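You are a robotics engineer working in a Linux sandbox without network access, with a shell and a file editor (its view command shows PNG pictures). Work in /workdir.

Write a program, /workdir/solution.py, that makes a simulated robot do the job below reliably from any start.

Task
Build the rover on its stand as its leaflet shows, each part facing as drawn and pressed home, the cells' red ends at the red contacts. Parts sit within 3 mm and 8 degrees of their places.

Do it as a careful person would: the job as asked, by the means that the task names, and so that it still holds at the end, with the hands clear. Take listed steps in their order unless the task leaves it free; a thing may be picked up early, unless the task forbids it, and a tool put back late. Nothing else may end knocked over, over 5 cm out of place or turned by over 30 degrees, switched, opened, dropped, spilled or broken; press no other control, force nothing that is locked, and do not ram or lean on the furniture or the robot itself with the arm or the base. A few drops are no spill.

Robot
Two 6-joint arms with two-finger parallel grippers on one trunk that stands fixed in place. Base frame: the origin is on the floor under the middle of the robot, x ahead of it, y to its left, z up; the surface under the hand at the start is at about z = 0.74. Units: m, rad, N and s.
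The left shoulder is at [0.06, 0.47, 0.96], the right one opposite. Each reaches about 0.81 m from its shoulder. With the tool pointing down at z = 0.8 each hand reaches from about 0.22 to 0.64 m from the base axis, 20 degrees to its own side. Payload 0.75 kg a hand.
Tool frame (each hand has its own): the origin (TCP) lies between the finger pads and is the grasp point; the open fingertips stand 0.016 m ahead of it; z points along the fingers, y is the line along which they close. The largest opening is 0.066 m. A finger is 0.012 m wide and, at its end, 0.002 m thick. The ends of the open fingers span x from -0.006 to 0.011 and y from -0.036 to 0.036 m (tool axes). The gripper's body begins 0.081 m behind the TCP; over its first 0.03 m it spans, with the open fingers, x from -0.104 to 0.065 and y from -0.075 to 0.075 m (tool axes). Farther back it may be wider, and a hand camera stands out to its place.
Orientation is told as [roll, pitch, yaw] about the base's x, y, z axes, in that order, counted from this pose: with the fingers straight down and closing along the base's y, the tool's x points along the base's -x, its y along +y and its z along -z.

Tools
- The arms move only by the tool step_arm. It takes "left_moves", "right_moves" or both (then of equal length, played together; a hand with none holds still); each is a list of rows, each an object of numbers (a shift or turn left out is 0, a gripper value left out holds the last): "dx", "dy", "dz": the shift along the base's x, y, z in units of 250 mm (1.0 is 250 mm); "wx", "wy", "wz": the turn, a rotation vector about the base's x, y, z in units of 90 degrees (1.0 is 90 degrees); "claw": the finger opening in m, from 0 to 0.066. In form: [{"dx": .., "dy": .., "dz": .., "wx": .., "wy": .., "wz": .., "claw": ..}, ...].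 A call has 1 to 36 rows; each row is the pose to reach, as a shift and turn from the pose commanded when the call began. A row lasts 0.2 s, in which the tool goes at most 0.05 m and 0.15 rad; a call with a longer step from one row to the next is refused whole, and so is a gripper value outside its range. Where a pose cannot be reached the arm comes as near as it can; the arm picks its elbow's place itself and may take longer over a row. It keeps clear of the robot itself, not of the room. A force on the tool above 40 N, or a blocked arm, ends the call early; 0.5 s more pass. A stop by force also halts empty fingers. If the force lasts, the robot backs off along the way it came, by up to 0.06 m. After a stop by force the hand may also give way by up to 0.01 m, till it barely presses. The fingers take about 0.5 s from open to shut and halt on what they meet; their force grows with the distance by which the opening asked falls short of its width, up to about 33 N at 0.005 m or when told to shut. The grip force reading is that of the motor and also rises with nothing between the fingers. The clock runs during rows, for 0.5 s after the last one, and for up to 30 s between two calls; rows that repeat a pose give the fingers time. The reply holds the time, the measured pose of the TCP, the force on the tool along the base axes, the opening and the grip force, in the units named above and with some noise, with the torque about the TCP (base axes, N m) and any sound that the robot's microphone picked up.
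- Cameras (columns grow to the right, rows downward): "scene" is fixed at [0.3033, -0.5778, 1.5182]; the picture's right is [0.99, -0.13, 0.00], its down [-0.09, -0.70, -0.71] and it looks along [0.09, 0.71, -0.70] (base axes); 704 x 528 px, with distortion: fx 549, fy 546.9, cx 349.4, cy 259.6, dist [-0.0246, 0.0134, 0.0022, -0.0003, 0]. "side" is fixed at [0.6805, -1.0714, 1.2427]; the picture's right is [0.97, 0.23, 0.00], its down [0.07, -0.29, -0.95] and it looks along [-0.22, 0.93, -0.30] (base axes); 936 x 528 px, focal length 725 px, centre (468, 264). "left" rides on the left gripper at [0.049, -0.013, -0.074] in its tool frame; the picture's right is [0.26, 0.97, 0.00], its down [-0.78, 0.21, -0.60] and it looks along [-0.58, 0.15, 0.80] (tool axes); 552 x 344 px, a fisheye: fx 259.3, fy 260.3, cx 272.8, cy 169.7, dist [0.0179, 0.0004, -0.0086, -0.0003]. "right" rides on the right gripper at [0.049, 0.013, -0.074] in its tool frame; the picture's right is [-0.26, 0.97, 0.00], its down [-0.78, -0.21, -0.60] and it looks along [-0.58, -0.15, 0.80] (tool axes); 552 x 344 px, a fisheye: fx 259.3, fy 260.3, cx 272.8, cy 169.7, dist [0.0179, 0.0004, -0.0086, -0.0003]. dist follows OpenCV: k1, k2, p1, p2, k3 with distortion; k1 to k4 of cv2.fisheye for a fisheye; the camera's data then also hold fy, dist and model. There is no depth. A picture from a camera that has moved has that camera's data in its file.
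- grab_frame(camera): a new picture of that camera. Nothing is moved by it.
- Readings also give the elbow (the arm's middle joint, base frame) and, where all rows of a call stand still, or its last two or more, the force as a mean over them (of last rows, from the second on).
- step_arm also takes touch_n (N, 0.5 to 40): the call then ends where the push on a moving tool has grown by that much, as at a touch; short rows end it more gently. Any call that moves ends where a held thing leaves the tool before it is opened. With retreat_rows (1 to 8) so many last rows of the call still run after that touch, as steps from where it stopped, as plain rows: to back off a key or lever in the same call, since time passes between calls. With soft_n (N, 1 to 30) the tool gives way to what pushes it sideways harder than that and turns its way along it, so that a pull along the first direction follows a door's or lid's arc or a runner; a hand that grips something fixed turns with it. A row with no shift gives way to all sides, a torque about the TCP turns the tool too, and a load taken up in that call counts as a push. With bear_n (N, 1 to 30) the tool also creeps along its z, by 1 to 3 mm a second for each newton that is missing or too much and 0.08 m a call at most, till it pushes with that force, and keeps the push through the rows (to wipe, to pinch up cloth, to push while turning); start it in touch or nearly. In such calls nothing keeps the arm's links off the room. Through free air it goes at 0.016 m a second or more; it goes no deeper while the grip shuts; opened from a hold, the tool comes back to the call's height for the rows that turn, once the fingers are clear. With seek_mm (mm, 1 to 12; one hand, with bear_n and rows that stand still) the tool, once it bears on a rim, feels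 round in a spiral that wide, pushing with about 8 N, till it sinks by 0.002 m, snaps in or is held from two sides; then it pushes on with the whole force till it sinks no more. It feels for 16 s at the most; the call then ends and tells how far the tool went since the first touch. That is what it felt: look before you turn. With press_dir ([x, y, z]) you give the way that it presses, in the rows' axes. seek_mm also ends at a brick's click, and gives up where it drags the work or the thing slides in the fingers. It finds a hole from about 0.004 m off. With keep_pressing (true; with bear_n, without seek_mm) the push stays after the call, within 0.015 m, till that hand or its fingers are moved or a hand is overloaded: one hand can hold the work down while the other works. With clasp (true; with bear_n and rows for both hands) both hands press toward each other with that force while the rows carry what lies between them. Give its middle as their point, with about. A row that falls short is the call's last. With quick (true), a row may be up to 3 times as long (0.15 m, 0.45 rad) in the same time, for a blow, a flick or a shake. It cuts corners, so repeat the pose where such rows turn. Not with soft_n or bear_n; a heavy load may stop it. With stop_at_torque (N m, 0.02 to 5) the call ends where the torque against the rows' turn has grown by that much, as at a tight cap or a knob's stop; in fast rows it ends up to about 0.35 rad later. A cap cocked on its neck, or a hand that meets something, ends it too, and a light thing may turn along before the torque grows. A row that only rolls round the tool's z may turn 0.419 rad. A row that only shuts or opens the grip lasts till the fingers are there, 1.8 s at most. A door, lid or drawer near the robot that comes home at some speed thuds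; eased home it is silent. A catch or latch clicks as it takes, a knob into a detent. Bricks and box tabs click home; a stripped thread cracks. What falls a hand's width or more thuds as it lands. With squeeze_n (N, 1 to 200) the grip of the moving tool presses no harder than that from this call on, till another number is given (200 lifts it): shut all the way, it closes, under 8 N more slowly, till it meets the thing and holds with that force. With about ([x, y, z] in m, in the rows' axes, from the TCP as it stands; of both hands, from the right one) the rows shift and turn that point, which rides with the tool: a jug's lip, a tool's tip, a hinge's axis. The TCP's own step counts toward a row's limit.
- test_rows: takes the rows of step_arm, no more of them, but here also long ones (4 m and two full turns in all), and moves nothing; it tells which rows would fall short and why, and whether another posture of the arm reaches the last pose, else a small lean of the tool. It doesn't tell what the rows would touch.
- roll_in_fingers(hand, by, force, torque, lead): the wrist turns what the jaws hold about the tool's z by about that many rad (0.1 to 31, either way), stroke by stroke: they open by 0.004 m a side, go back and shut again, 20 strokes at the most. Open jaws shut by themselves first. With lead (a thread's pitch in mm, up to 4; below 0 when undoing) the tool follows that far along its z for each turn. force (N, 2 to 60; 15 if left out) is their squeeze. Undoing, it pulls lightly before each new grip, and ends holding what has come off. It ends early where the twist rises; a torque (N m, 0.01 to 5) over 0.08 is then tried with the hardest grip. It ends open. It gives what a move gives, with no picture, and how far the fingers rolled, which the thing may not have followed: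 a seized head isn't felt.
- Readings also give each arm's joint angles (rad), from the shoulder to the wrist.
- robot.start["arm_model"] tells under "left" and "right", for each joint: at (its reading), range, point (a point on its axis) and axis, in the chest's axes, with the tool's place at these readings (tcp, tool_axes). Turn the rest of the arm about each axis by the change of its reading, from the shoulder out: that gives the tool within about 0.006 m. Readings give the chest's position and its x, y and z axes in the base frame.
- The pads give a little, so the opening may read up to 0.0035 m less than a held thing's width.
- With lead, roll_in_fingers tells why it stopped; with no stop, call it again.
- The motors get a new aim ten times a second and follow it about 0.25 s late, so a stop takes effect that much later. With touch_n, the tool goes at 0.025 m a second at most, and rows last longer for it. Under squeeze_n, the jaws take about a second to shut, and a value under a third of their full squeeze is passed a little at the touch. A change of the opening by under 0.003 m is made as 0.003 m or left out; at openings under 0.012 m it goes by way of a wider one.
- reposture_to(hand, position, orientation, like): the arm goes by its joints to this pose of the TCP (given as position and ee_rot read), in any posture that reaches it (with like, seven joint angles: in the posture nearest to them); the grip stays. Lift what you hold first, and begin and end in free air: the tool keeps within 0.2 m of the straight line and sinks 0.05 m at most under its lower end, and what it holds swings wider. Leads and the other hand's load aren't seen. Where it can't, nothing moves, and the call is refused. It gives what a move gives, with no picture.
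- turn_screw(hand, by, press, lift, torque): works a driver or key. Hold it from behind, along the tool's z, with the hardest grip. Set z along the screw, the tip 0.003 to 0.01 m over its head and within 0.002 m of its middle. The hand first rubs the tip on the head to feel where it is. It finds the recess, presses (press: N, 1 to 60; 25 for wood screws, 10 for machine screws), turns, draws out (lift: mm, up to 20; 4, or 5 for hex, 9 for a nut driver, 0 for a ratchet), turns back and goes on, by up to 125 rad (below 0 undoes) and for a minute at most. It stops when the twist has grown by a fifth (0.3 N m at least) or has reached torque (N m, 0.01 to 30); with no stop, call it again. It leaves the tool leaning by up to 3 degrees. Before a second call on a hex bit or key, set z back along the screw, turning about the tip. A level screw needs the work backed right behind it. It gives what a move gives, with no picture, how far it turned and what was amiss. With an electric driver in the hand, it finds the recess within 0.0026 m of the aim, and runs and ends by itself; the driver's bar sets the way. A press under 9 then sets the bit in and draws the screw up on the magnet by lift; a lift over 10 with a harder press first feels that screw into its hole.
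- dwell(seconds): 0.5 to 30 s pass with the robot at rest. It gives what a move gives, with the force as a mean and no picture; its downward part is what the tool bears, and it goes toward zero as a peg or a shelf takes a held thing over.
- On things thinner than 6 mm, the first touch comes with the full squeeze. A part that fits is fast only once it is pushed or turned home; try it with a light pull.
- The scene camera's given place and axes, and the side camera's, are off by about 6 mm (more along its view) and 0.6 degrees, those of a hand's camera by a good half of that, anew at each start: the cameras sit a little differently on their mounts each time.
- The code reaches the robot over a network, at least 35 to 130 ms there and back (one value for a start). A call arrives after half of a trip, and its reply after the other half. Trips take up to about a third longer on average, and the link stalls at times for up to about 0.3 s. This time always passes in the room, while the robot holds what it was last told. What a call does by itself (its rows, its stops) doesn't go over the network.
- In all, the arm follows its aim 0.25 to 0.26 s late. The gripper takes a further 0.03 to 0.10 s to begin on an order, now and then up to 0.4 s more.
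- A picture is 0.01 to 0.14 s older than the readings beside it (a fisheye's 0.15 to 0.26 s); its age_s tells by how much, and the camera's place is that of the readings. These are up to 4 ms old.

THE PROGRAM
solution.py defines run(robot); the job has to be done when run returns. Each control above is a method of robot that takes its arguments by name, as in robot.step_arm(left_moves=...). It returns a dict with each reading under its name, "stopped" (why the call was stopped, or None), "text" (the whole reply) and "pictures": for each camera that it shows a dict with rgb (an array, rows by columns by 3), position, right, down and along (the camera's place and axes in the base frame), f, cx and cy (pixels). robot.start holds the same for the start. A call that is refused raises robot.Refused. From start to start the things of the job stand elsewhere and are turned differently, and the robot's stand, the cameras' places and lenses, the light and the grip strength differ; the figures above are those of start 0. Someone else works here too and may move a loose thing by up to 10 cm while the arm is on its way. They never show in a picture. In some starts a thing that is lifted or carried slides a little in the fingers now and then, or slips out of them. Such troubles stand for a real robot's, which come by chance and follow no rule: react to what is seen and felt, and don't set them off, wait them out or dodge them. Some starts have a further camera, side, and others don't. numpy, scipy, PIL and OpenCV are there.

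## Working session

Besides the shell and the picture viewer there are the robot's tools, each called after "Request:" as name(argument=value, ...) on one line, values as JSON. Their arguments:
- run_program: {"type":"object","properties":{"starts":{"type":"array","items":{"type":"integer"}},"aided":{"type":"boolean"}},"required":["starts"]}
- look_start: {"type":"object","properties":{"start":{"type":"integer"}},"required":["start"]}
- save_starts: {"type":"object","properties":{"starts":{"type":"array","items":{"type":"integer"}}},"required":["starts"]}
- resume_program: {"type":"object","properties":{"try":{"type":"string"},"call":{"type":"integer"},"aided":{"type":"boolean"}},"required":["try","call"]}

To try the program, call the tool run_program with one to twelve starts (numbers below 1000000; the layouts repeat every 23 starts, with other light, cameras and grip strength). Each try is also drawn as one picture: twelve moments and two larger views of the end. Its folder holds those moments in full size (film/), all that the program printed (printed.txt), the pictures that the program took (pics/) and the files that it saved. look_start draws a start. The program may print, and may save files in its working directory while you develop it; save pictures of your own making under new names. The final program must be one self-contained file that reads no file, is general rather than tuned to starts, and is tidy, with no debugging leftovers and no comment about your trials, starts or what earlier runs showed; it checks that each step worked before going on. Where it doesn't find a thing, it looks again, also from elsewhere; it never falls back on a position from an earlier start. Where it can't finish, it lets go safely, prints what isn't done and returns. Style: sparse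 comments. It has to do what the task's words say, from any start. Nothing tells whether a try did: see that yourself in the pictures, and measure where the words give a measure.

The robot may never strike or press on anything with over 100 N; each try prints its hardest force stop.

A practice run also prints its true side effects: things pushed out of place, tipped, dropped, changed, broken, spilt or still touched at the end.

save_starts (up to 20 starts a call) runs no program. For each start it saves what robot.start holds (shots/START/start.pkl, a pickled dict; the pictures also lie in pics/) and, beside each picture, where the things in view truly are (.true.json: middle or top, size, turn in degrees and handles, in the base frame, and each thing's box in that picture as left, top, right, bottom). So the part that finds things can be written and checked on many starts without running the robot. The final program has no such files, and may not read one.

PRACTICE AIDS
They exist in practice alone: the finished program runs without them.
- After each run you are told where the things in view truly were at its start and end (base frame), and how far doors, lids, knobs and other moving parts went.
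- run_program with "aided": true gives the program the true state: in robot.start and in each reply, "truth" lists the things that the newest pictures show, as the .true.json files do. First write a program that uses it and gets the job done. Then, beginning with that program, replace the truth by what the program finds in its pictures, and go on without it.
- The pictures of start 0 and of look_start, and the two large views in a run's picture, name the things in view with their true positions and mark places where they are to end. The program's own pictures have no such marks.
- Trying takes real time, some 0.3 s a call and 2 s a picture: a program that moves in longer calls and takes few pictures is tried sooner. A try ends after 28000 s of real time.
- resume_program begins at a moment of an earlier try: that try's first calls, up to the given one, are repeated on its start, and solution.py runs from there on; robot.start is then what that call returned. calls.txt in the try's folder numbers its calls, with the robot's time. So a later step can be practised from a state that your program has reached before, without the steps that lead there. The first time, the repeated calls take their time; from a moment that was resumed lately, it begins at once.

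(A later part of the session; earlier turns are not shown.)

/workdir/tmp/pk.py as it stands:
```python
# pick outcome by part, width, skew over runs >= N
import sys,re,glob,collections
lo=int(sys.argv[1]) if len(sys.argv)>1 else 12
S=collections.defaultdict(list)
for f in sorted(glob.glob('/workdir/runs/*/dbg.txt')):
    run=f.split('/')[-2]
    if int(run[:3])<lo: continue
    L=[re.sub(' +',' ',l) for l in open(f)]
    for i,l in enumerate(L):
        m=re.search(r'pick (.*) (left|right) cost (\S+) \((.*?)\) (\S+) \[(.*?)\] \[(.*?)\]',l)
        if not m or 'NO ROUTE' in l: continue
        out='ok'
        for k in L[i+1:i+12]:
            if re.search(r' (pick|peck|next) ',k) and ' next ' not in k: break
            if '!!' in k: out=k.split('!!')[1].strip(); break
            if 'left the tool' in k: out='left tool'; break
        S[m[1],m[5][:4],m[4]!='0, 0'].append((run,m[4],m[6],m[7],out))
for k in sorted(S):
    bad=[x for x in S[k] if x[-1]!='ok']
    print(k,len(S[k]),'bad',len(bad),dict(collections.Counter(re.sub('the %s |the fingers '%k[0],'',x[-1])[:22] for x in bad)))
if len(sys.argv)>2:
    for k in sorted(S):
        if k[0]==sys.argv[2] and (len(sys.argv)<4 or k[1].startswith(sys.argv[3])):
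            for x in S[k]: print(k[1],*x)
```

```bash
cd /workdir; cat src/f_bench.py
```

```text
# ---------------------------------------------------------------- the bench

CHASSIS, FIXTURES, BENCH = Shape(chassis()), Shape(fixtures(), 2), Shape(bench(), 20)
LEAFLET, LEAFLET_FOOT, LEAFLET_LEAN = Shape(leaflet(), 5), Shape(leaflet_foot(), 10), pose(R=rot(30.5 * DEG * EY))
NEXT_STATION, PALM = Shape(next_station(), 100), Shape(palm(), 100)
STATION = [(CHASSIS, pose()), (FIXTURES, pose()), (BENCH, pose())]
looks_of = functools.cache(Looks)


@functools.cache
def finger_shape(gap, colour="blind"):
    return Shape(fingers(gap, colour), 1 if colour == "black" else 10)


def supporter(shape, clues, edge_share=1.0):
    """A function that scores poses of a shape by the mean support of several pictures."""
    def score(Ts, spread):
        total = 0
        for clue in clues:
            faces, edges = clue.scores(looks_of(shape), Ts, spread)
            total = total + faces + edge_share * edges
        return total / len(clues)
    return score


def find_station(picture):
    """How well the chassis shows, the station's pose in the base frame, and the picture posed in the station's."""
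    picture = picture.posed(shifted(picture.T, (-450, 0, -740)), [(BENCH, pose())])
    score = supporter(CHASSIS, [Clues(picture, np.zeros(3), 600)])
    Ts = np.array([pose((x, y, 0), rot(EZ * yaw * DEG)) for x in range(-120, 121, 15)
                   for y in range(-300, 301, 15) for yaw in (-15, 0, 15)])
    Ts = Ts[np.argsort(-score(Ts, 16))[:6]]
    Ts, scores = anneal(score, Ts, CHASSIS.middle, np.outer([12, 8, 5, 3, 2], (1, 1, 0.3)), np.outer([6, 4, 2, 1, 1], EZ))
    T = fit_edges(CHASSIS, Ts[0], [(picture, [])], belief(10, (0.6, 0.6, 3)), (4, 3, 2), gap=2)[0]
    eye, seen = picture.T[:3, 3], apply(T, 57 * EZ)
    seen = eye + (seen - eye) * (eye[2] - 57) / (eye[2] - seen[2])
    return scores[0], pose(seen + (450, 0, 683), rot(EZ * rotvec(T)[2])), picture.posed(inv(T) @ picture.T, STATION)


class Bench:
    """The two arms and what is known of the things around them."""

    def __init__(self, robot, parts):
        self.link = Link(robot)
        self.arms = [Arm(self.link, name) for name in ("left", "right")]
        self.parts, self.scene_camera, self.margin, self.leeway = parts, None, 45, 0.0
        self.easel = [(LEAFLET, pose((170, y, 0)) @ LEAFLET_LEAN) for y in (-200, 200)]
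        self.rover, self.walls = pose(), [(NEXT_STATION, pose())]

    def other(self, arm):
        return self.arms[1 - self.arms.index(arm)]

    def remoteness(self, spots):
        return np.min([length((spots - arm.chain.shoulder)[..., :2]) for arm in self.arms], 0)

    def bodies(self, *but):
        return [(CHASSIS, self.rover)] + STATION[1:] + self.easel + [
            (part.shape, part.T) for part in self.parts if part.T is not None and not part.holder and part not in but]

    def obstacles(self, *but):
        return self.bodies(*but) + self.walls

    def hands(self, *but):
        """The hands and what they hold, as bodies."""
        found = []
        for arm in self.arms:
            tool = arm.tool
            if arm not in but:
                found += [(finger_shape(round(arm.gap) or -2), tool), (PALM, tool)]
            if arm.load and arm.load not in but:
                found.append((arm.load.shape, tool @ arm.load.grip))
        return found

    # ------------------------------------------------------------ moving

    def bulk(self, arm, q, gap=None):
        """Spheres that fill an arm's hand, forearm and load at many joint readings."""
        Ts = arm.chain.forward(q + arm.calibration.offsets)
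        error = between(arm.chain.forward(q[0] + arm.calibration.offsets), arm.calibration.predict(q[0])[0])
        Ts[:, :3, 3] += error[:3]
        groups = [hand_at(Ts, arm.gap if gap is None else gap, arm.side), arm.limb(q)]
        if arm.load:
            points = apply(arm.load.grip, arm.load.skin)
            groups.append((points @ Ts[:, :3, :3].transpose(0, 2, 1) + Ts[:, None, :3, 3], np.ones(len(points))))
        return np.concatenate([c for c, _ in groups], 1), np.concatenate([r for _, r in groups])

    def room(self, arm, q, gap=None):
        """Clearance from the bench, the things on it and the other arm."""
        centres, radii = self.bulk(arm, q, gap)
        other = self.other(arm)
        theirs, sizes = self.bulk(other, other.q[None])
        return np.min([clearance(self.obstacles(), centres, radii, self.margin + 5), arm.pedestal_room(q) - 8,
                       sphere_gap(centres, radii, theirs[0], sizes)], 0)

    def route(self, arm, goal, gap=None):
        """Joint waypoints that keep clear of everything, or None."""
        begin = arm.q
        ends = [self.room(arm, q[None], gap)[0] for q in (begin, goal)]
        lifts = [np.array([0, -a, b, 0, 0, 0]) for a, b in ((0, 0), (0.12, 0.04), (0.25, 0.15), (0.45, 0.4))]
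        routes = [[begin, begin + a, goal + b, goal] for a in lifts for b in lifts]
        routes.sort(key=lambda r: np.abs(np.diff(r, axis=0)).sum())
        for _ in range(120):
            a, b = (lifts[RANDOM.integers(4)] + RANDOM.normal(size=6) * (0.1, 0.05, 0.15, 0.1, 0.15, 0) for _ in "ab")
            middle = (begin + goal) / 2
            middle[:3] += RANDOM.random() * (arm.home[:3] - middle[:3]) + lifts[RANDOM.integers(4)][:3]
            routes.append([begin, begin + a * RANDOM.random(), middle, goal + b * RANDOM.random(), goal])
        best, fallback = -self.margin, None
        for route in routes:
            q = np.vstack([np.linspace(a, b, int((np.abs(b - a) * (40, 40, 30, 15, 15, 8)).max()) + 2) for a, b in zip(route, route[1:])])
            inner = np.array(route[1:-1])
            if (inner[:, 4] < min(0.2, begin[4])).any() or (inner[:, 2] < min(0.5, begin[2], goal[2])).any() or not within_range(inner):
                continue
            tips = arm.chain.forward(q + arm.calibration.offsets)[:, :3, 3]
            way = np.r_[0, np.cumsum(length(np.diff(tips, axis=0)))]
            room = self.room(arm, q, gap)
            short = (room - np.minimum(self.margin, np.minimum(ends[0] + 0.2 * way, ends[1] + 0.2 * (way[-1] - way)) - 2)).min()
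            if arm.load:
                overhang = np.maximum(-175 - tips[:, 0], tips[:, 1] - 390)
                short = min(short, -0.03 * (overhang.max() - max(overhang[0], overhang[-1], 0) - 5))
            if short >= 0:
                return route[1:]
            if short > best and room.min() >= min(6, min(ends) - 1):
                best, fallback = short, route[1:]
        return fallback

    def travel(self, arm, goal, claw=None, pace=1.0):
        route = self.route(arm, goal, claw)
        if route is None:
            raise Trouble("no free way for the arm")
        if not arm.follow(route, pace, claw):
            raise Trouble("the arm was stopped on its way")

    @staticmethod
    def parked(arm):
        return np.abs(arm.q - arm.home)[:3].max() < 0.15

    def park(self, arm):
        if not self.parked(arm):
            self.travel(arm, np.r_[arm.home[:3], 0, arm.home[4], np.clip(arm.q[5], -1.5, 1.5)])

    # ------------------------------------------------------------ seeing

    def viewpoints(self, arm, marks, distance, elevation=60, unlike=(), but=(), avoid=None):
        """Joint readings from which the hand's camera has some spots in view, with their costs, best first."""
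        marks, directions = np.atleast_2d(marks).astype(float), sphere_points(260)
        target, directions = marks.mean(0), directions[directions[:, 2] > 0.25]
        bodies = self.bodies(*but) + self.hands(arm, *but)
        hidden = np.mean([cast(bodies, mark, directions)[0] < distance for mark in marks], 0)
        cost = 2 * np.abs(np.arcsin(directions[:, 2]) - elevation * DEG) + 6 * hidden
        for eye in unlike:
            cost += 4 * (directions @ unit(eye - target)) ** 6
        sight = swing((-0.36, -0.1 * arm.side, 1), EZ)
        R = np.array([swing(EZ, -d) for d in directions])[:, None] @ about(2, np.arange(16) * np.pi / 8) @ sight
        found = []
        for stretch in (1, 1.25, 1.6):
            Ts = poses((target + directions * distance * stretch)[:, None] - R @ arm.mount[:3, 3], R)
            q, strain = arm.strain(Ts)
            total = cost[:, None] + strain + 5 * (stretch - 1) + 0.5 * np.abs(q - arm.q).max(-1)
            found.append(np.c_[total.ravel(), q.reshape(-1, 6)])
        found = np.vstack(found)
        found = found[np.argsort(found[:, 0])[:np.isfinite(found[:, 0]).sum()]]
        for k in range(0, len(found), 200):
            some = found[k:k + 200]
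            if avoid:
                some = some[sphere_gap(*self.bulk(arm, some[:, 1:], 66), *avoid) > 45]
            if len(some) > 3:
                some = some[self.room(arm, some[:, 1:], None if arm.load else 66) > 0.7 * self.margin]
            if len(some) > 3:
                return some[:, 1:], some[:, 0]
        return [], [np.inf]

    def go_to_view(self, arm, marks, distance, **wishes):
        for q in self.viewpoints(arm, marks, distance, **wishes)[0][:12:3]:
            route = self.route(arm, q, None if arm.load else 66)
            if route and arm.follow(route, claw=None if arm.load else 66):
                return
        raise Trouble("no place to look from")

    def posed(self, arm, picture, q, *but):
        if arm.grey is not None:
            picture.grey = arm.grey
        tool = arm.calibration.predict(q)[0]
        picture.hands = self.hands(arm, *but) + [(finger_shape(round(arm.gap) or -2), tool)]
        picture = picture.posed(tool @ arm.mount, self.bodies(*but) + picture.hands)
        arm.grey = picture.grey
        return picture

    def look(self, arm, *but):
        """A picture from a hand; where it shows the chassis, it also teaches the arm where it is."""
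        picture, q = self.link.picture(arm.name), arm.q
        picture.sighted = self.sight_chassis(arm, self.posed(arm, picture, q), q)
        return self.posed(arm, picture, q, *but)

    def sight_chassis(self, arm, picture, q):
        tool, covariance = arm.calibration.predict(q)
        if np.linalg.norm(picture.T[:3, 3] - CHASSIS.middle) > 450:
            return False
        M = lever(self.rover[:3, 3] - tool[:3, 3])
        covariance = M @ covariance @ M.T
        doubt, T = np.sqrt(np.trace(covariance[:3, :3])), self.rover
        others = [body for body in picture.bodies if body[0] is not CHASSIS]
        jolted = self.link.jolted and doubt < 6
        slide = np.diag([25.0 * jolted, 0, 0, 0, 0, 0])
        if doubt > 6 or jolted:
            score = supporter(CHASSIS, [Clues(picture.posed(picture.T, [(BENCH, pose())] + picture.hands), CHASSIS.middle, 200)])
        if doubt > 6:
            Ts = np.array([nudged(T, step) for step in RANDOM.multivariate_normal(np.zeros(6), 1.5 * covariance, 600)])
            Ts = Ts[np.argsort(-score(Ts, 16))[:6]]
            T = anneal(score, Ts, CHASSIS.middle, (10, 8, 6, 4, 3, 2, 2, 1), (4, 3, 3, 2, 2, 1.5, 1, 1), 40)[0][0]
        starts = [T]
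        if jolted:
            Ts = np.array([shifted(T, x * EX) for x in range(-24, 25, 2)])
            starts.append(Ts[score(Ts, 3).argmax()])
        widths = (8, 5, 3, 2) if doubt > 2.5 or jolted else (4, 2)
        fits = [fit_edges(CHASSIS, T, [(picture, others)], np.linalg.inv(2 * covariance + 4 * slide), widths, self.rover, 4) for T in starts]
        T, info, (outline,) = max(fits, key=lambda fit: fit[2][0].weights.sum())
        dbg_sight(arm, self, T, outline, doubt)
        if outline.weights.sum() < 60 or outline.weights.mean() < 0.25:
            return False
        if jolted:
            noise = np.linalg.inv(info / 4 + belief(50, 20))
            self.slid(slide[0] @ np.linalg.solve(covariance + noise + slide, between(self.rover, T)))
        arm.calibration.add(q, self.rover @ inv(T) @ tool, M.T @ (info / 4) @ M)
        return True

    def slid(self, distance):
        """Notes that the chassis has slid along its stand."""
        dbg("slid %.1f" % distance)
        self.link.jolted = False
        if abs(distance) > 0.6:
            self.rover = shifted(self.rover, distance * EX)
            for part in self.parts:
                if part.seat:
                    part.T = shifted(part.T, distance * EX)

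    def overview(self):
        picture = self.link.picture("scene")
        picture.hands = self.hands()
        return picture.posed(self.scene_camera, self.bodies() + picture.hands)

    # ------------------------------------------------------------ getting ready

    def set_up(self):
        """Finds the station and the easel and calibrates both arms; gives the pictures taken."""
        found = []
        for turn in (0, 0.6, -0.6):
            for arm in self.arms:
                arm.follow([arm.home + (turn, 0, 0, 0, 0, 0)], claw=66)
            found.append(find_station(self.link.picture("scene")))
            dbg("station", turn, found[-1][0], found[-1][1][:3, 3])
            if found[-1][0] > 0.45:
                break
        score, origin, scene = max(found, key=lambda station: station[0])
        if score < 0.1:
            raise Trouble("the chassis isn't in sight")
        self.scene_camera = scene.T
        self.walls.append((Shape([box("blind", (PEDESTAL[0] - 300, 0), (300, 620), (600, PEDESTAL[1]))], 100), inv(origin)))
        for arm in self.arms:
            arm.set_origin(origin)
        pictures = [scene]
        for arm in self.arms:
            pictures += self.calibrate(arm)
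            self.park(arm)
        self.find_easel(pictures)
        self.margin = 20
        return pictures

    def calibrate(self, arm):
        shots = []
        for x, distance, elevation in ((0, 250, 60), (-40, 220, 45), (30, 220, 60), (-30, 210, 75)):
            self.go_to_view(arm, (x, 0, 95), distance - 35, elevation=elevation, unlike=[p.T[:3, 3] for p, _ in shots])
            shots.append((self.posed(arm, self.link.picture(arm.name), arm.q), arm.q))
        self.fit_mount(arm, [picture for picture, _ in shots])
        waiting = shots
        for _ in range(2):
            waiting = [(picture, q) for picture, q in waiting if not self.sight_chassis(arm, self.posed(arm, picture, q), q)]
        if len(waiting) > 2:
            raise Trouble(f"the {arm.name} hand can't make out the chassis")
        return [self.posed(arm, picture, q) for picture, q in shots]

    @staticmethod
    def fit_mount(arm, pictures):
        """Finds how the camera sits on the hand from the outline of the fingers."""
        views = [(picture.posed(arm.mount, []), []) for picture in pictures]
        T = fit_edges(finger_shape(66, "black"), pose(), views, belief(3, 0.3), (30, 16, 8, 4, 2), gap=4, rim=True)[0]
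        arm.mount = inv(T) @ arm.mount

    def find_easel(self, pictures):
        known = STATION + [(Shape(back_wall(), 500), pose())]
        score = supporter(LEAFLET, [Clues(picture.posed(picture.T, known), np.array([300.0, 0, 130]), 700) for picture in pictures], 2.0)
        Ts = np.array([[pose((x, y, 0), rot(EZ * yaw * DEG)) @ LEAFLET_LEAN for x in range(150, 351, 20) for yaw in range(-18, 19, 6)]
                       for y in range(-250, 251, 25)])
        Ts = np.array([row[score(row, 30).argmax()] for row in Ts])
        for sizes, count in (((20, 14, 10), 10), ((8, 6, 5, 4, 3), 3)):
            Ts = Ts[np.argsort(-score(Ts, sizes[0]))[:count]]
            Ts = anneal(score, Ts, np.zeros(3), np.outer(sizes, (1, 1, 0)), np.outer(sizes, EZ) / 4)[0]
        self.easel = [(LEAFLET, Ts[0]), (LEAFLET_FOOT, Ts[0] @ inv(LEAFLET_LEAN))]
```

```bash
cd /workdir; cat src/e_arm.py; cat src/b_kin.py
```

```text
# ---------------------------------------------------------------- arms

# Per joint: rad per N m of weight and of push, and the lag that friction causes without a load.
SAG = np.array([0, 2.6, 2.4, 10, 7, 15]) / 1000
GIVE = np.array([14, 3.4, 2.7, 11, 7, 20]) / 1000
PLAY = np.array([1.2, 3.5, 3, 2.3, 3.3, 2.5]) / 1000
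BIG = np.array([False, True, True, False, False, False])
LEAST_BEND, MOST_LAG = 0.4, 0.12
PEDESTAL = np.array([170.0, 830.0])


def gravity_torque(chain, q):
    upper, fore, _, R, elbow, wrist = chain.links(q)
    J, tcp, torque = chain.jacobian(q), wrist + R[:, 2] * HAND_LENGTH, np.zeros(6)
    for mass, at, joints in ((0.8, chain.shoulder + upper @ (20, 0, 206), 2), (0.75, elbow + fore[:, 2] * 190, 3),
                             (0.12, wrist + R[:, 2] * 45, 5), (0.6, tcp + R @ (-24, 0, -90), 6)):
        weight = -9.81e-3 * mass * EZ
        torque[:joints] += (np.r_[weight, np.cross(at - tcp, weight)] @ J)[:joints]
    return torque


class Calibration:
    """Where the fingers truly are at given joint readings, learnt from pictures of the chassis."""

    LOCAL = np.array([0.04, 0.06, 0.06, 0.15, 0.15, 0.2]) * DEG
    SPAN = np.array([0.25, 0.25, 0.3, 0.5, 0.5, 0.7])
    PROBES = RANDOM.uniform((-0.4, 0.6, 0.45, -1.3, 0.5, -3), (1.2, 1.2, 1.3, 1.3, 1.9, 3), (50, 6))

    def __init__(self, chain):
        self.chain, self.offsets, self.drift, self.sightings = chain, np.zeros(6), np.zeros((16, 3)), []

    def features(self, q):
        """The nudges that each source of error, at its usual size, gives the tool."""
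        q = q + self.offsets
        upper, fore, _, R, _, wrist = self.chain.links(q)
        J, torque, nothing = self.chain.jacobian(q), gravity_torque(self.chain, q), np.zeros((3, 2))
        reach = wrist + R[:, 2] * HAND_LENGTH - self.chain.shoulder
        return np.hstack([
            J * np.array([1, 1.5, 2, 3, 3, 3]) * DEG,
            np.r_[np.diag([12.0, 12, 3]), np.zeros((3, 3))],
            np.array([np.r_[np.cross(e, reach), e] for e in (EX, EY)]).T * 0.3 * DEG,
            np.r_[np.c_[upper[:, 2], fore[:, 2]], nothing] * 2,
            np.r_[R, np.zeros((3, 3))] * 2,
            np.r_[nothing, R[:, :2]] * 0.5 * DEG,
            (J * torque)[:, 1:] * np.array([0.2, 0.5, 2, 2, 5]) * DEG,
            (J * np.tanh(torque / (1, 1, 1, 0.05, 0.05, 0.01)))[:, 3:] * 0.5 * DEG]), J * self.LOCAL

    def kinship(self, a, b):
        return np.exp(-0.5 * (((a[:, None] - b) / self.SPAN) ** 2).sum(2)).repeat(6, 0).repeat(6, 1)

    def add(self, q, T, info):
        self.sightings = self.sightings[:12] + self.sightings[12:][-70:] + [(q, T, info)]
        self.qs = np.array([q for q, _, _ in self.sightings])
        for again in (True, False):
            F, local = (np.vstack(x) for x in zip(*map(self.features, self.qs)))
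            covariance = F @ F.T + local @ local.T * self.kinship(self.qs, self.qs)
            errors = []
            for k, (q, T, info) in enumerate(self.sightings):
                rows = slice(6 * k, 6 * k + 6)
                covariance[rows, rows] += (np.linalg.inv(info + belief(50, 20)) + np.linalg.inv(belief(0.2, 0.08))
                                           + 0.3 * local[rows] @ local[rows].T)
                errors.append(between(self.chain.forward(q + self.offsets), T) + self.chain.jacobian(q + self.offsets) @ self.offsets)
            self.F, self.local, self.inverse = F, local, np.linalg.inv(covariance)
            self.weights = self.inverse @ np.concatenate(errors)
            if again:
                self.offsets = (F.T @ self.weights)[:6] * np.array([1, 1.5, 2, 3, 3, 3]) * DEG
        Ts = np.array([self.predict(q)[0] for q in self.PROBES])
        wrists = (self.chain.forward(self.PROBES + self.offsets) - Ts)[:, :3] @ (0, 0, -HAND_LENGTH, 1)
        self.drift = np.linalg.lstsq(Ts.reshape(-1, 16), wrists, rcond=None)[0]

    def rough(self, Ts):
        """The chain's joint angles for many tool poses, and the distance from shoulder to wrist."""
        return self.chain.solve(poses(Ts[..., :3, 3] + Ts.reshape(*Ts.shape[:-2], 16) @ self.drift, Ts[..., :3, :3]))

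    def predict(self, q):
        """The tool's pose and its covariance."""
        T, (F, local) = self.chain.forward(q + self.offsets), self.features(q)
        covariance = F @ F.T + 1.3 * local @ local.T
        if not self.sightings:
            return T, covariance
        shared = F @ self.F.T + local @ self.local.T * self.kinship(q[None], self.qs)
        step = shared @ self.weights - self.chain.jacobian(q + self.offsets) @ self.offsets
        return nudged(T, step), covariance - shared @ self.inverse @ shared.T


class Trouble(Exception):
    """A step didn't work."""


class Link:
    """The robot, its latest readings, the count of parts heard to snap home, and whether the chassis may have slid."""

    def __init__(self, robot):
        self.robot, self.reply, self.snaps, self.jolted = robot, robot.start, 0, False

    def listen(self, reply):
        sounds = "".join(line for line in reply.get("text", "").splitlines() if line.startswith("heard"))
        self.snaps += ("snap" in sounds) - ("pop" in sounds)
        return reply

    def step(self, **arguments):
        self.reply = self.listen(self.robot.step_arm(**arguments))
        self.jolted |= bool(self.reply["stopped"])
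        return self.reply

    def picture(self, camera):
        return Picture(self.listen(self.robot.grab_frame(camera=camera))["pictures"][camera])


class Arm:
    """q is the joint readings, aim the joint angles last commanded, tool the fingers' true pose."""

    def __init__(self, link, name):
        self.link, self.name, self.side = link, name, -1 if name == "left" else 1
        start = link.reply
        shoulder = np.array(start["chest position"]) + np.array(start["arm_model"][name]["point"][1]) @ np.array(start["chest axes"])
        self.motors = Chain(self.side, shoulder * 1000)
        self.mount = nominal_mount(self.side)
        self.aim, self.idle, self.drag = self.q - self.sag(self.q), self.force, self.torques
        self.grey, self.load, self.shunned = None, None, []
        self.home = self.motors.solve(pose((300, -480 * self.side, 1010), TOOL_DOWN))[0]
        self.set_origin(pose())

    def set_origin(self, T):
        self.chain = Chain(self.side, apply(inv(T), self.motors.shoulder), -rotvec(T)[2])
        self.calibration = Calibration(self.chain)

    def reading(self, name):
        return np.array(self.link.reply[f"{self.name}_{name}"])

    @property
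    def q(self):
        R = Rotation.from_euler("xyz", self.reading("ee_rot")).as_matrix() @ TOOL_DOWN
        return self.motors.solve(pose(self.reading("position") * 1000, R))[0]

    @property
    def gap(self):
        return float(self.reading("finger_gap")) * 1000

    @property
    def force(self):
        return self.reading("ft_force")

    @property
    def torques(self):
        """What the motors give beyond the arm's weight."""
        J = self.motors.jacobian(self.q)
        return -(self.force @ J[:3] / 1000 + self.reading("torque") @ J[3:])

    @property
    def tool(self):
        return self.calibration.predict(self.q)[0]

    @property
    def lag(self):
        return self.aim + self.sag(self.q) - self.q

    def sag(self, q):
        return SAG * gravity_torque(self.motors, q)

    def play(self, q):
        return PLAY + 0.58 * BIG * np.abs(self.sag(q))

    def tare(self):
        """Takes the present readings for friction alone."""
        self.idle, self.drag = self.force, self.torques

    def push(self, way):
        return (self.idle - self.force) @ way

    def jacobian(self, q, point):
        q = q + self.calibration.offsets
        return lever(self.chain.forward(q)[:3, :3] @ point) @ self.chain.jacobian(q)

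    def turns(self, q, step, point, free=PLAY > 0):
        """Changes of the free joints that come nearest to nudging a point of the tool, with the elbow kept bent."""
        weights, change = np.array([1, 1, 1, 30, 30, 30.0]), np.zeros(6)
        J = weights[:, None] * self.jacobian(q, point)
        change[free] = np.linalg.lstsq(J[:, free], weights * step, rcond=None)[0]
        if change[2] < min(LEAST_BEND - q[2], 0):
            change, free = np.eye(6)[2] * min(LEAST_BEND - q[2], 0), free & (np.arange(6) != 2)
            change[free] = np.linalg.lstsq(J[:, free], weights * step - J @ change, rcond=None)[0]
        return change

    def joints(self, T):
        """Joint readings for a tool pose; at the end of its reach the tool leans instead."""
        q = self.calibration.rough(T)[0] - self.calibration.offsets
        q += max(LEAST_BEND - q[2], 0) * np.array([0, -0.5, 1, 0, 0, 0])
        for _ in range(4):
            change = self.turns(q, between(self.calibration.predict(q)[0] @ pose(PAD), T @ pose(PAD)), PAD)
            q += change * min(1, 0.1 / (np.abs(change).max() + 1e-9))
        return q

    def reaches(self, T):
        q = self.joints(T)
        return apart(self.calibration.predict(q)[0], T)[1] < 2 * DEG and within_range(q)

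    def pedestal_room(self, q):
        """Room between the hand and the robot's own stand, as the robot reckons it."""
        Ts, (centres, radii, _) = self.motors.forward(q), hand_spheres(self.side)
        outside = centres[radii > 20] @ np.swapaxes(Ts[..., :3:2, :3], -1, -2) + Ts[..., None, :3:2, 3] - PEDESTAL
        return (length(outside.clip(0)) - radii[radii > 20]).min(-1)

    def strain(self, Ts):
        """Rough joint readings for many tool poses, and how awkward each is; inf where out of reach."""
        true, reach = self.calibration.rough(Ts)
        q = true - self.calibration.offsets
        room = np.minimum(q - JOINT_RANGE[:, 0], JOINT_RANGE[:, 1] - q)
        room[..., 2] = np.minimum(room[..., 2], np.minimum(q[..., 2], true[..., 2]) - 0.46)
        room[..., 3] -= 0.5
        room[..., 4] = np.minimum(room[..., 4], q[..., 4] - 0.2)
        cost = (np.maximum(1 - room / (0.2, 0.1, 0.4, 0.6, 0.3, 0.3), 0) ** 2).sum(-1)
        ok = (room.min(-1) > 0.04) & (reach > 280)
        ok[ok] = self.pedestal_room(q[ok]) > 18
        return q, np.where(ok, cost, np.inf)

    def limb(self, q):
        """Spheres along the forearm."""
        *_, elbow, wrist = self.chain.links(q + self.calibration.offsets)
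        return elbow[..., None, :] + (wrist - elbow)[..., None, :] * np.linspace(0, 0.8, 5)[:, None], np.full(5, 50.0)

    # ------------------------------------------------------------ free moves

    def send(self, aims, claw=None, **options):
        """Commands joint angles row by row; False if that was cut short."""
        fine = []
        for a, b in zip([self.aim, *aims], aims):
            pieces = int(max(np.array(apart(*self.motors.forward([a, b]))) / (47, 0.143))) + 1
            fine += list(np.linspace(a, b, pieces + 1)[1:])
        while fine:
            count = 20 if len(fine) > 22 else len(fine)
            start, rows = self.motors.forward(self.aim), []
            for aim in self.motors.forward(fine[:count]):
                step = between(start, aim) / (250, 250, 250, np.pi / 2, np.pi / 2, np.pi / 2)
                rows.append(dict(zip(("dx", "dy", "dz", "wx", "wy", "wz"), step.tolist())))
                if claw is not None:
                    rows[-1]["claw"] = float(np.clip(claw, 0, 66)) / 1000
            reply = self.link.step(**{f"{self.name}_moves": rows}, **options)
            if reply["stopped"] or "out of reach" in reply["text"]:
                self.aim = self.q
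                return False
            self.aim, fine = fine[count - 1], fine[count:]
        return True

    def grip(self, claw, squeeze=200):
        self.send([self.aim] * 3, claw, squeeze_n=squeeze)

    def spaced(self, path, pace):
        """Joint angles for the rows along a path, eased at both ends."""
        fine = np.vstack([np.linspace(a, b, int(np.abs(b - a).max() / 0.02) + 2) for a, b in zip(path, path[1:])])
        Ts = self.motors.forward(fine)
        turn = np.linalg.norm(np.diff(Ts[:, :3, :3], axis=0), axis=(1, 2)) / np.sqrt(2)
        shift = np.linalg.norm(np.diff(Ts[:, :3, 3], axis=0), axis=1)
        way = np.r_[0, np.cumsum(np.max([shift / 45, turn / 0.14, np.abs(np.diff(fine, axis=0)).max(1) / 0.2], 0) / pace + 1e-9)]
        n = int(np.ceil(way[-1] + (1 if way[-1] > 1 else 0)))
        strides = np.r_[0.5, np.ones(n - 2), 0.5] if n > 1 else np.ones(1)
        marks = np.cumsum(strides) / strides.sum() * way[-1]
        return np.stack([np.interp(marks, way, column) for column in fine.T], 1)

    def follow(self, path, pace=1.0, claw=None):
        """Runs through joint waypoints, allowing for sag and friction; False if that was cut short."""
        begin = anchor = self.q
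        aims, sense = [], np.clip(self.lag / self.play(begin), -1, 1)
        for q in self.spaced([begin, *path], pace):
            moved = np.abs(q - anchor) > 0.001
            sense, anchor = np.where(moved, np.sign(q - anchor), sense), np.where(moved, q, anchor)
            aims.append(q - self.sag(q) + sense * self.play(q))
        if not self.send(aims + aims[-1:], claw):
            return False
        # A lag that friction can't explain means that the command isn't where it was thought to be.
        play, lag = self.play(self.q), self.lag
        likely = lag - 0.3 * (lag - sense * play) * (sense * (self.q - begin) > 0.05)
        self.aim = self.aim + np.clip(likely, -play - 0.006, play + 0.006) - lag
        self.tare()
        return True

    def glide(self, T, pace=0.5, claw=None):
        """Goes to a tool pose in a straight line."""
        now = self.tool
        step = between(now, T)
        count = int(np.linalg.norm(step[:3]) / 20) + 1
        return self.follow([self.joints(nudged(now, step * k / count)) for k in range(1, count + 1)], pace, claw)

    # ------------------------------------------------------------ fine moves

    def shift(self, step, point):
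        """Nudges a point of the tool; the big joints stick when they turn back, so they are spared small turns."""
        q, lag = self.q, self.lag
        change = self.turns(q, step, point)
        change = self.turns(q, step, point, ~(BIG & (change * lag < 0) & (np.abs(change) < 0.004)))
        change *= min(1, 0.03 / (np.abs(change).max() + 1e-9))
        sense = np.sign(change) * (np.abs(change) > 0.001)
        return self.inch(change + sense * np.maximum(0.7 * self.play(q) - sense * lag, 0))

    def inch(self, *changes):
        """Changes the aim; False after a stop, unless that was only for the lag which a firm push brings."""
        if self.send([self.aim + change for change in changes + changes[-1:]]):
            return True
        reason = self.link.reply["stopped"] or ""
        self.send([self.q - self.sag(self.q)] * 2)
        return "blocked" in reason

    def creep(self, T, point, way, short=0.0):
        """Steers a point of the tool along a way to its place at pose T, or to a touch; gives the distance left.

        Where it would get within the distance short of that place while off its line, it first corrects that."""
        before, stride, waited = np.inf, 0, 0
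        for _ in range(40):
            error = between(self.tool @ pose(point), T @ pose(point))
            left = error[:3] @ way
            aside = error[:3] - left * way
            stalled = before - left < 0.35 * stride and stride > 1
            if 1.2 < before - left < np.inf and left > short + 1:
                self.tare()
            dbg_step(self, left, aside, error[3:], way)
            if left < 0.5 or self.push(way) > (3.5 if stalled else 10) or length(self.force - self.idle) > 22:
                break
            stride = min(left, np.clip(left - short - 1, 2, 4))
            if left - stride < short < left - 0.3 and length(aside) > 0.7 and waited < 4:
                stride, waited = 0.3, waited + 1
            before = left
            if not self.shift(np.r_[(0.8 if left > short - 1.5 else 0.3) * aside + stride * way, 0.6 * error[3:]], point):
                break
        return left

    def bear(self, force, point, way, rub=0.0, aside=0.0):
        """Sets the motors to push along a way, and a little aside; a force of the size rub circles round that push."""
        J, across = self.jacobian(self.q, point)[:3] / 1000, swing(EZ, way)[:, :2].T
        push, relief, lag = force * way + aside, across @ J[:, 0] @ across, self.lag[0]
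        # The base joint counts as blocked beyond a certain lag, so a hard push leans to where it needs less of that joint.
        excess = push @ J[:, 0] - np.clip(push @ J[:, 0], -MOST_LAG / GIVE[0], MOST_LAG / GIVE[0])
        push -= unit(relief) * np.clip(excess / length(relief), -0.3 * force, 0.3 * force)
        change = GIVE * (push @ J + (force > 0) * BIG * self.drag - self.torques)
        angles = np.arange(12 if rub else 0) * 40 * DEG + RANDOM.uniform(0, 7)
        changes = np.vstack([0.65 * change, change, change + GIVE * (rub * np.c_[np.cos(angles), np.sin(angles)] @ across @ J), change])
        changes[:, 0] = np.clip(changes[:, 0], -MOST_LAG - lag, MOST_LAG - lag)
        return self.inch(*changes)

    def ease(self, point, way):
        for _ in range(3):
            if self.push(way) < 2.5:
                break
            self.bear(0, point, way)
# ---------------------------------------------------------------- kinematics

UPPER_ARM, FOREARM, HAND_LENGTH = np.array([59.6, 0, 300.0]), 300.0, 199.7
JOINT_RANGE = np.array([(-3.05, 3.05), (-1.81, 1.22), (0.04, 3.1), (-3.05, 3.05), (-1.83, 2.2), (-3.05, 3.05)])
TOOL_DOWN = np.diag([-1.0, 1, -1])
PAD = np.array([1.8, 0, 11.0])


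def within_range(q):
    return ((q > JOINT_RANGE[:, 0]) & (q < JOINT_RANGE[:, 1])).all()


def about(axis, angle):
    """Rotation matrices about a coordinate axis, for any array of angles."""
    i, j = (axis + 1) % 3, (axis + 2) % 3
    R = np.zeros(np.shape(angle) + (3, 3))
    R[..., axis, axis] = 1
    R[..., i, i] = R[..., j, j] = np.cos(angle)
    R[..., j, i] = np.sin(angle)
    R[..., i, j] = -R[..., j, i]
    return R


def poses(p, R):
    T = np.zeros(np.broadcast_shapes(np.shape(p)[:-1], np.shape(R)[:-2]) + (4, 4))
    T[..., :3, :3], T[..., :3, 3], T[..., 3, 3] = R, p, 1
    return T


class Chain:
    """One arm's six joints; side is -1 for the left arm and 1 for the right one."""

    def __init__(self, side, shoulder, heading=0.0):
        self.side, self.shoulder, self.heading = side, np.array(shoulder, float), heading

    def links(self, q):
        """Frames of the upper arm, forearm, wrist and tool; elbow and wrist points."""
        q = np.moveaxis(np.asarray(q, float), -1, 0)
        upper = about(2, self.side * q[0] + self.heading) @ about(1, q[1])
        fore = upper @ about(1, q[2])
        wrist = fore @ about(2, self.side * q[3]) @ about(1, q[4])
        elbow = self.shoulder + upper @ UPPER_ARM
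        return upper, fore, wrist, wrist @ about(2, self.side * q[5]), elbow, elbow + fore[..., 2] * FOREARM

    def forward(self, q):
        *_, R, _, wrist = self.links(q)
        return poses(wrist + R[..., 2] * HAND_LENGTH, R)

    def solve(self, T):
        """Joint angles with the elbow up, and the distance from shoulder to wrist."""
        R = T[..., :3, :3]
        w = T[..., :3, 3] - R[..., 2] * HAND_LENGTH - self.shoulder
        reach, upper = np.linalg.norm(w, axis=-1), np.linalg.norm(UPPER_ARM)
        crank = np.arctan2(UPPER_ARM[0], UPPER_ARM[2])
        bend = np.arccos(np.clip((reach ** 2 - upper ** 2 - FOREARM ** 2) / (2 * upper * FOREARM), -1, 1))
        waist = np.arctan2(w[..., 1], w[..., 0])
        lift = (np.arctan2(np.hypot(w[..., 0], w[..., 1]), w[..., 2]) - crank
                - np.arctan2(FOREARM * np.sin(bend), upper + FOREARM * np.cos(bend)))
        M = np.swapaxes(about(2, waist) @ about(1, lift + bend + crank), -1, -2) @ R
        q = [self.side * (waist - self.heading), lift, bend + crank, self.side * np.arctan2(M[..., 1, 2], M[..., 0, 2]),
             np.arccos(np.clip(M[..., 2, 2], -1, 1)), self.side * np.arctan2(M[..., 2, 1], -M[..., 2, 0])]
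        return np.stack(q, -1), reach

    def jacobian(self, q):
        """How the tool is nudged by each joint."""
        upper, fore, wrist, R, elbow, centre = self.links(q)
        axes = np.array([self.side * EZ, upper[:, 1], upper[:, 1], self.side * fore[:, 2], wrist[:, 1], self.side * R[:, 2]])
        levers = centre + R[:, 2] * HAND_LENGTH - np.array([self.shoulder, self.shoulder, elbow, centre, centre, centre])
        return np.c_[np.cross(axes, levers), axes].T


def nominal_mount(side):
    along, right = unit([-0.5768, -0.1527 * side, 0.8025]), unit([-0.256 * side, 0.9667, 0])
    down = unit(np.cross(along, right))
    return pose([48.7, 12.9 * side, -73.7], np.c_[np.cross(down, along), down, along])
```

```bash
cd /workdir; cat tmp/ed.py; cat src/a_geom.py | sed -n 90,262p; python tmp/pk.py 12 2>/dev/null | awk 'NR<=90'
```

```text
def sub(f, a, b, n=1):
    p='/workdir/src/'+f; s=open(p).read()
    assert s.count(a)>=1, (f, a[:70])
    assert n==0 or s.count(a)==n, (f, s.count(a), a[:70])
    open(p,'w').write(s.replace(a,b))
def cut(f, start, end, new):
    """Replaces from the line holding start up to (not including) end."""
    p='/workdir/src/'+f; s=open(p).read(); i=s.index(start); j=len(s) if end is None else s.index(end,i+1)
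    open(p,'w').write(s[:i]+new+s[j:])
    a = np.linspace(0, np.pi / 2, 5)
    arc = np.c_[hx - corner + corner * np.cos(a), hy - corner + corner * np.sin(a)]
    return np.vstack([arc * s for s in ((1, 1), (-1, 1), (-1, -1), (1, -1))])


def circle(r):
    n = 12 if r < 3.2 else 20 if r < 12 else 32
    a = np.arange(n) * 2 * np.pi / n
    return np.c_[np.cos(a), np.sin(a)] * r * (1 + (np.pi / n) ** 2 / 3)


def loft(rings, at, axis):
    points = np.vstack([np.c_[ring + at, np.full(len(ring), h)] for ring, h in rings])
    return points[:, {"z": [0, 1, 2], "y": [0, 2, 1], "x": [2, 0, 1]}[axis]]


def box(colour, at, half, span, wall=0.0, corner=0.0, axis="z"):
    """A block, or with a wall a socket; at and half are across the axis."""
    outer = loft([(rectangle(*half, corner), h) for h in span], at, axis)
    hole = loft([(rectangle(half[0] - wall, half[1] - wall), h) for h in span], at, axis) if wall else None
    return colour, outer, hole, corner, axis


def rod(colour, at, profile, bore=0.0, axis="z"):
    """A turned piece; profile lists (radius, height)."""
    outer = loft([(circle(r), h) for r, h in profile], at, axis)
    hole = loft([(circle(bore), h) for _, h in (profile[0], profile[-1])], at, axis) if bore else None
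    return colour, outer, hole, max(r for r, _ in profile), axis


def hull(points):
    """Planes of the convex hull, and its edges as (vertex, vertex, plane, plane)."""
    h = ConvexHull(points)
    planes, face = np.unique(np.round(h.equations, 4) + 0.0, axis=0, return_inverse=True)
    face = face.ravel()
    edges = [(*np.delete(h.simplices[i], k), face[i], face[j])
             for i in range(len(face)) for k, j in enumerate(h.neighbors[i])
             if i < j and planes[face[i], :3] @ planes[face[j], :3] < 0.9999]
    return planes, np.array(edges)


class Shape:
    """Convex solids, some with a hole through them, and points along their edges."""

    def __init__(self, solids, spacing=1.0):
        self.solids, self.colours, rows, vertices = [], [], [], []
        for colour, outer, hole, _, _ in solids:
            planes, bore = None, None
            for points in (outer, hole):
                if points is None:
                    continue
                found, edges = hull(points)
                base = sum(map(len, vertices))
                vertices.append(points)
                for i, j, a, b in edges:
                    n = max(1, int(np.linalg.norm(points[i] - points[j]) / spacing))
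                    rows += [(base + i, base + j, (k + 0.5) / n, *found[a, :3], *found[b, :3], len(self.solids))
                             for k in range(n)]
                if points is outer:
                    planes = found
                else:
                    bore = found[np.abs(found[:, :3] @ unit(hole[len(hole) // 2] - hole[0])) < 0.5]
            self.solids.append((planes, bore, outer))
            self.colours.append(COLOUR_NAMES.index(colour))
        self.colours = np.array(self.colours)
        self.centres = np.array([(v.min(0) + v.max(0)) / 2 for _, _, v in self.solids])
        self.halves = np.array([np.ptp(v, axis=0) / 2 for _, _, v in self.solids])
        self.radii = np.array([np.linalg.norm(v - c, axis=1).max() for (_, _, v), c in zip(self.solids, self.centres)])
        self.corners = np.array([solid[3] for solid in solids], np.float32)
        self.across = np.array([[a != solid[4] for a in "xyz"] for solid in solids], np.float32)
        self.vertices = np.vstack(vertices)
        rows = np.array(rows)
        self.ends, self.share = rows[:, :2].astype(int), rows[:, 2:3]
        a, b = self.vertices[self.ends[:, 0]], self.vertices[self.ends[:, 1]]
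        self.points, self.tangents = a + (b - a) * self.share, unit(b - a)
        self.normals = rows[:, 3:9].reshape(-1, 2, 3)
        self.owner = rows[:, 9].astype(int)
        self.sharp = (self.normals[:, 0] * self.normals[:, 1]).sum(1) < 0.7
        self.spacing = spacing
        self.lot = (np.arange(len(rows)) * 0.618034) % 1
        self.middle = (self.vertices.min(0) + self.vertices.max(0)) / 2
        self.half = np.ptp(self.vertices, axis=0) / 2
        self.radius = np.linalg.norm(self.vertices - self.middle, axis=1).max()

    def distance(self, points, most):
        """Distance of each point to the solids, taken as filled, rounded blocks; told up to a limit."""
        least = np.full(len(points), np.inf, np.float32)
        points = np.ascontiguousarray(points.T, np.float32)
        near = length(np.clip(self.centres, points.min(1), points.max(1)) - self.centres) < self.radii + most
        for centre, half, corner, across in zip(self.centres[near], self.halves[near], self.corners[near], self.across[near]):
            q = np.abs(points - centre[:, None].astype(np.float32)) - (half - corner * across)[:, None].astype(np.float32)
            q = np.maximum(q, 0) ** 2
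            least = np.minimum(least, np.maximum(np.sqrt(across @ q) - corner, 0) ** 2 + (1 - across) @ q)
        return np.sqrt(least)

    def cast(self, origin, rays):
        """Depth, solid and normal of the first hit of each ray."""
        depth, which, normal = np.full(len(rays), np.inf), np.full(len(rays), -1), np.zeros((len(rays), 3))
        to = self.centres - origin
        along = to @ rays.T
        near = along > np.sqrt(np.maximum((to * to).sum(1) - self.radii ** 2, 0))[:, None] - 1e-6
        near[(to * to).sum(1) < self.radii ** 2] = True
        for k in np.flatnonzero(near.any(1)):
            index = np.flatnonzero(near[k])
            planes, bore, _ = self.solids[k]
            t0, n0, t1, _ = self.chord(planes, origin, rays[index])
            if bore is not None:
                h0, _, h1, n1 = self.chord(bore, origin, rays[index])
                within = (h0 < t0) & (t0 < h1)
                t0 = np.where(within, h1, t0)
                n0[within] = -n1[within]
            hit = (t0 < t1) & (t0 > 0) & (t0 < depth[index])
            index = index[hit]
            depth[index], which[index], normal[index] = t0[hit], k, n0[hit]
        return depth, which, normal

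    @staticmethod
    def chord(planes, origin, rays):
        slope = rays @ planes[:, :3].T
        slope[np.abs(slope) < 1e-9] = 1e-9
        t = -(planes[:, :3] @ origin + planes[:, 3]) / slope
        entry, leave = np.where(slope < 0, t, -np.inf), np.where(slope > 0, t, np.inf)
        i, j, row = entry.argmax(1), leave.argmin(1), np.arange(len(rays))
        return entry[row, i], planes[i, :3], leave[row, j], planes[j, :3]


def cast(bodies, origin, rays):
    """Depth, colour, normal and body of the first hit among (shape, pose) pairs."""
    n = len(rays)
    depth, colour, normal, body = np.full(n, np.inf), np.full(n, -1), np.zeros((n, 3)), np.full(n, -1)
    for k, (shape, T) in enumerate(bodies):
        R = T[:3, :3]
        to = apply(T, shape.middle) - origin
        reach = to @ to - shape.radius ** 2
        index = np.flatnonzero(rays @ to > np.sqrt(reach)) if reach > 0 else np.arange(n)
        if not len(index):
            continue
        d, which, nrm = shape.cast((origin - T[:3, 3]) @ R, rays[index] @ R)
        hit = d < depth[index]
        index = index[hit]
        depth[index], colour[index], normal[index], body[index] = d[hit], shape.colours[which[hit]], nrm[hit] @ R.T, k
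    return depth, colour, normal, body


def clearance(bodies, centres, radii, most=30.0):
    """Least room between (shape, pose) pairs and each set of spheres, told up to a limit."""
    least = np.full(len(centres), float(most))
    for group in (radii > 12, radii <= 12):
        sets = np.flatnonzero(least > -10)
        if not group.any() or not len(sets):
            continue
        points, reach = centres[sets][:, group].reshape(-1, 3), np.tile(radii[group], len(sets))
        room, low, high = np.full(len(points), float(most)), points.T.copy().min(1), points.T.copy().max(1)
        for shape, T in bodies:
            middle, half = apply(T, shape.middle), np.abs(T[:3, :3]) @ shape.half
            if length(np.maximum(np.abs(np.clip(middle, low, high) - middle) - half, 0)) > most + radii[group].max():
                continue
            local = (points - T[:3, 3]) @ T[:3, :3]
            index = np.flatnonzero(length(np.maximum(np.abs(local - shape.middle) - shape.half, 0)) <= room.clip(0) + reach)
            if len(index):
                room[index] = np.minimum(room[index], shape.distance(local[index], most + reach[index].max()) - reach[index])
        least[sets] = np.minimum(least[sets], room.reshape(len(sets), -1).min(1))
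    return least


def sphere_gap(centres, radii, others, sizes):
    """Least room between each set of spheres and one other set."""
    room = np.empty(len(centres))
    for k in range(0, len(centres), 100):
        a = centres[k:k + 100]
        squares = (a * a).sum(2)[..., None] - 2 * a @ others.T + (others * others).sum(1)
        room[k:k + 100] = ((np.sqrt(np.abs(squares)) - sizes).min(2) - radii).min(1)
    return room
('bumper', '12.0', False) 60 bad 7 {"the fuse can't be reac": 1, "isn't where it was see": 1, "the fuse isn't where i": 4, 'left tool': 1}
('bumper', '12.0', True) 1 bad 0 {}
('cell', '18.0', False) 83 bad 1 {'left tool': 1}
('cell', '18.0', True) 10 bad 1 {'left tool': 1}
('computer', '16.8', False) 9 bad 0 {}
('computer', '30.4', False) 8 bad 1 {'left tool': 1}
('computer', '9.2', False) 35 bad 1 {'left tool': 1}
('fuse', '19.0', False) 40 bad 10 {'the arm was stopped on': 1, 'left tool': 1, "isn't between the fing": 1, "can't get round the fu": 7}
('fuse', '19.0', True) 9 bad 4 {"can't get round the fu": 2, "isn't between the fing": 1, 'sat askew in the finge': 1}
('fuse', '20.0', False) 62 bad 6 {"isn't where it was see": 1, 'left tool': 5}
('fuse', '20.0', True) 4 bad 1 {"isn't between the fing": 1}
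('fuse', '5.0', False) 2 bad 0 {}
('heat sink', '20.0', False) 39 bad 1 {"isn't between the fing": 1}
('heat sink', '20.0', True) 3 bad 0 {}
('lamp', '14.0', False) 91 bad 2 {"isn't where it was see": 1, 'has slipped out': 1}
('mast', '13.2', False) 19 bad 5 {'left tool': 1, "can't get round the ma": 3, 'the arm was stopped on': 1}
('mast', '16.0', False) 9 bad 6 {"can't get round the ma": 5, "the range sensor isn't": 1}
('mast', '22.0', False) 3 bad 3 {"isn't between the fing": 3}
('mast', '34.0', False) 46 bad 11 {'left tool': 4, "the right hand can't m": 1, "can't get round the ma": 3, "the range sensor isn't": 3}
('mast', '34.0', True) 8 bad 4 {'sat askew in the finge': 3, 'left tool': 1}
('motor board', '2.4', False) 17 bad 2 {"isn't between the fing": 1, 'the arm was stopped on': 1}
('motor board', '2.4', True) 1 bad 0 {}
('motor board', '24.0', False) 2 bad 0 {}
('motor board', '40.0', False) 21 bad 3 {'left tool': 3}
('motor board', '40.0', True) 8 bad 3 {"isn't between the fing": 3}
('range sensor', '10.0', False) 23 bad 1 {"isn't between the fing": 1}
('range sensor', '10.0', True) 13 bad 10 {"isn't between the fing": 7, 'left tool': 1, "can't get round the ra": 2}
('range sensor', '14.8', False) 5 bad 2 {"can't get round the ra": 1, "isn't between the fing": 1}
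('range sensor', '45.0', False) 11 bad 0 {}
('range sensor', '45.0', True) 8 bad 6 {"isn't between the fing": 4, "can't get round the ra": 1, 'the arm was stopped on': 1}
('scanner', '42.0', False) 53 bad 12 {'left tool': 2, "isn't between the fing": 8, "isn't where it was see": 1, "can't get round the sc": 1}
('wheel', '20.0', False) 32 bad 0 {}
('wheel', '55.4', False) 153 bad 13 {'the arm was stopped on': 3, 'no free way for the ar': 8, 'left tool': 2}
```

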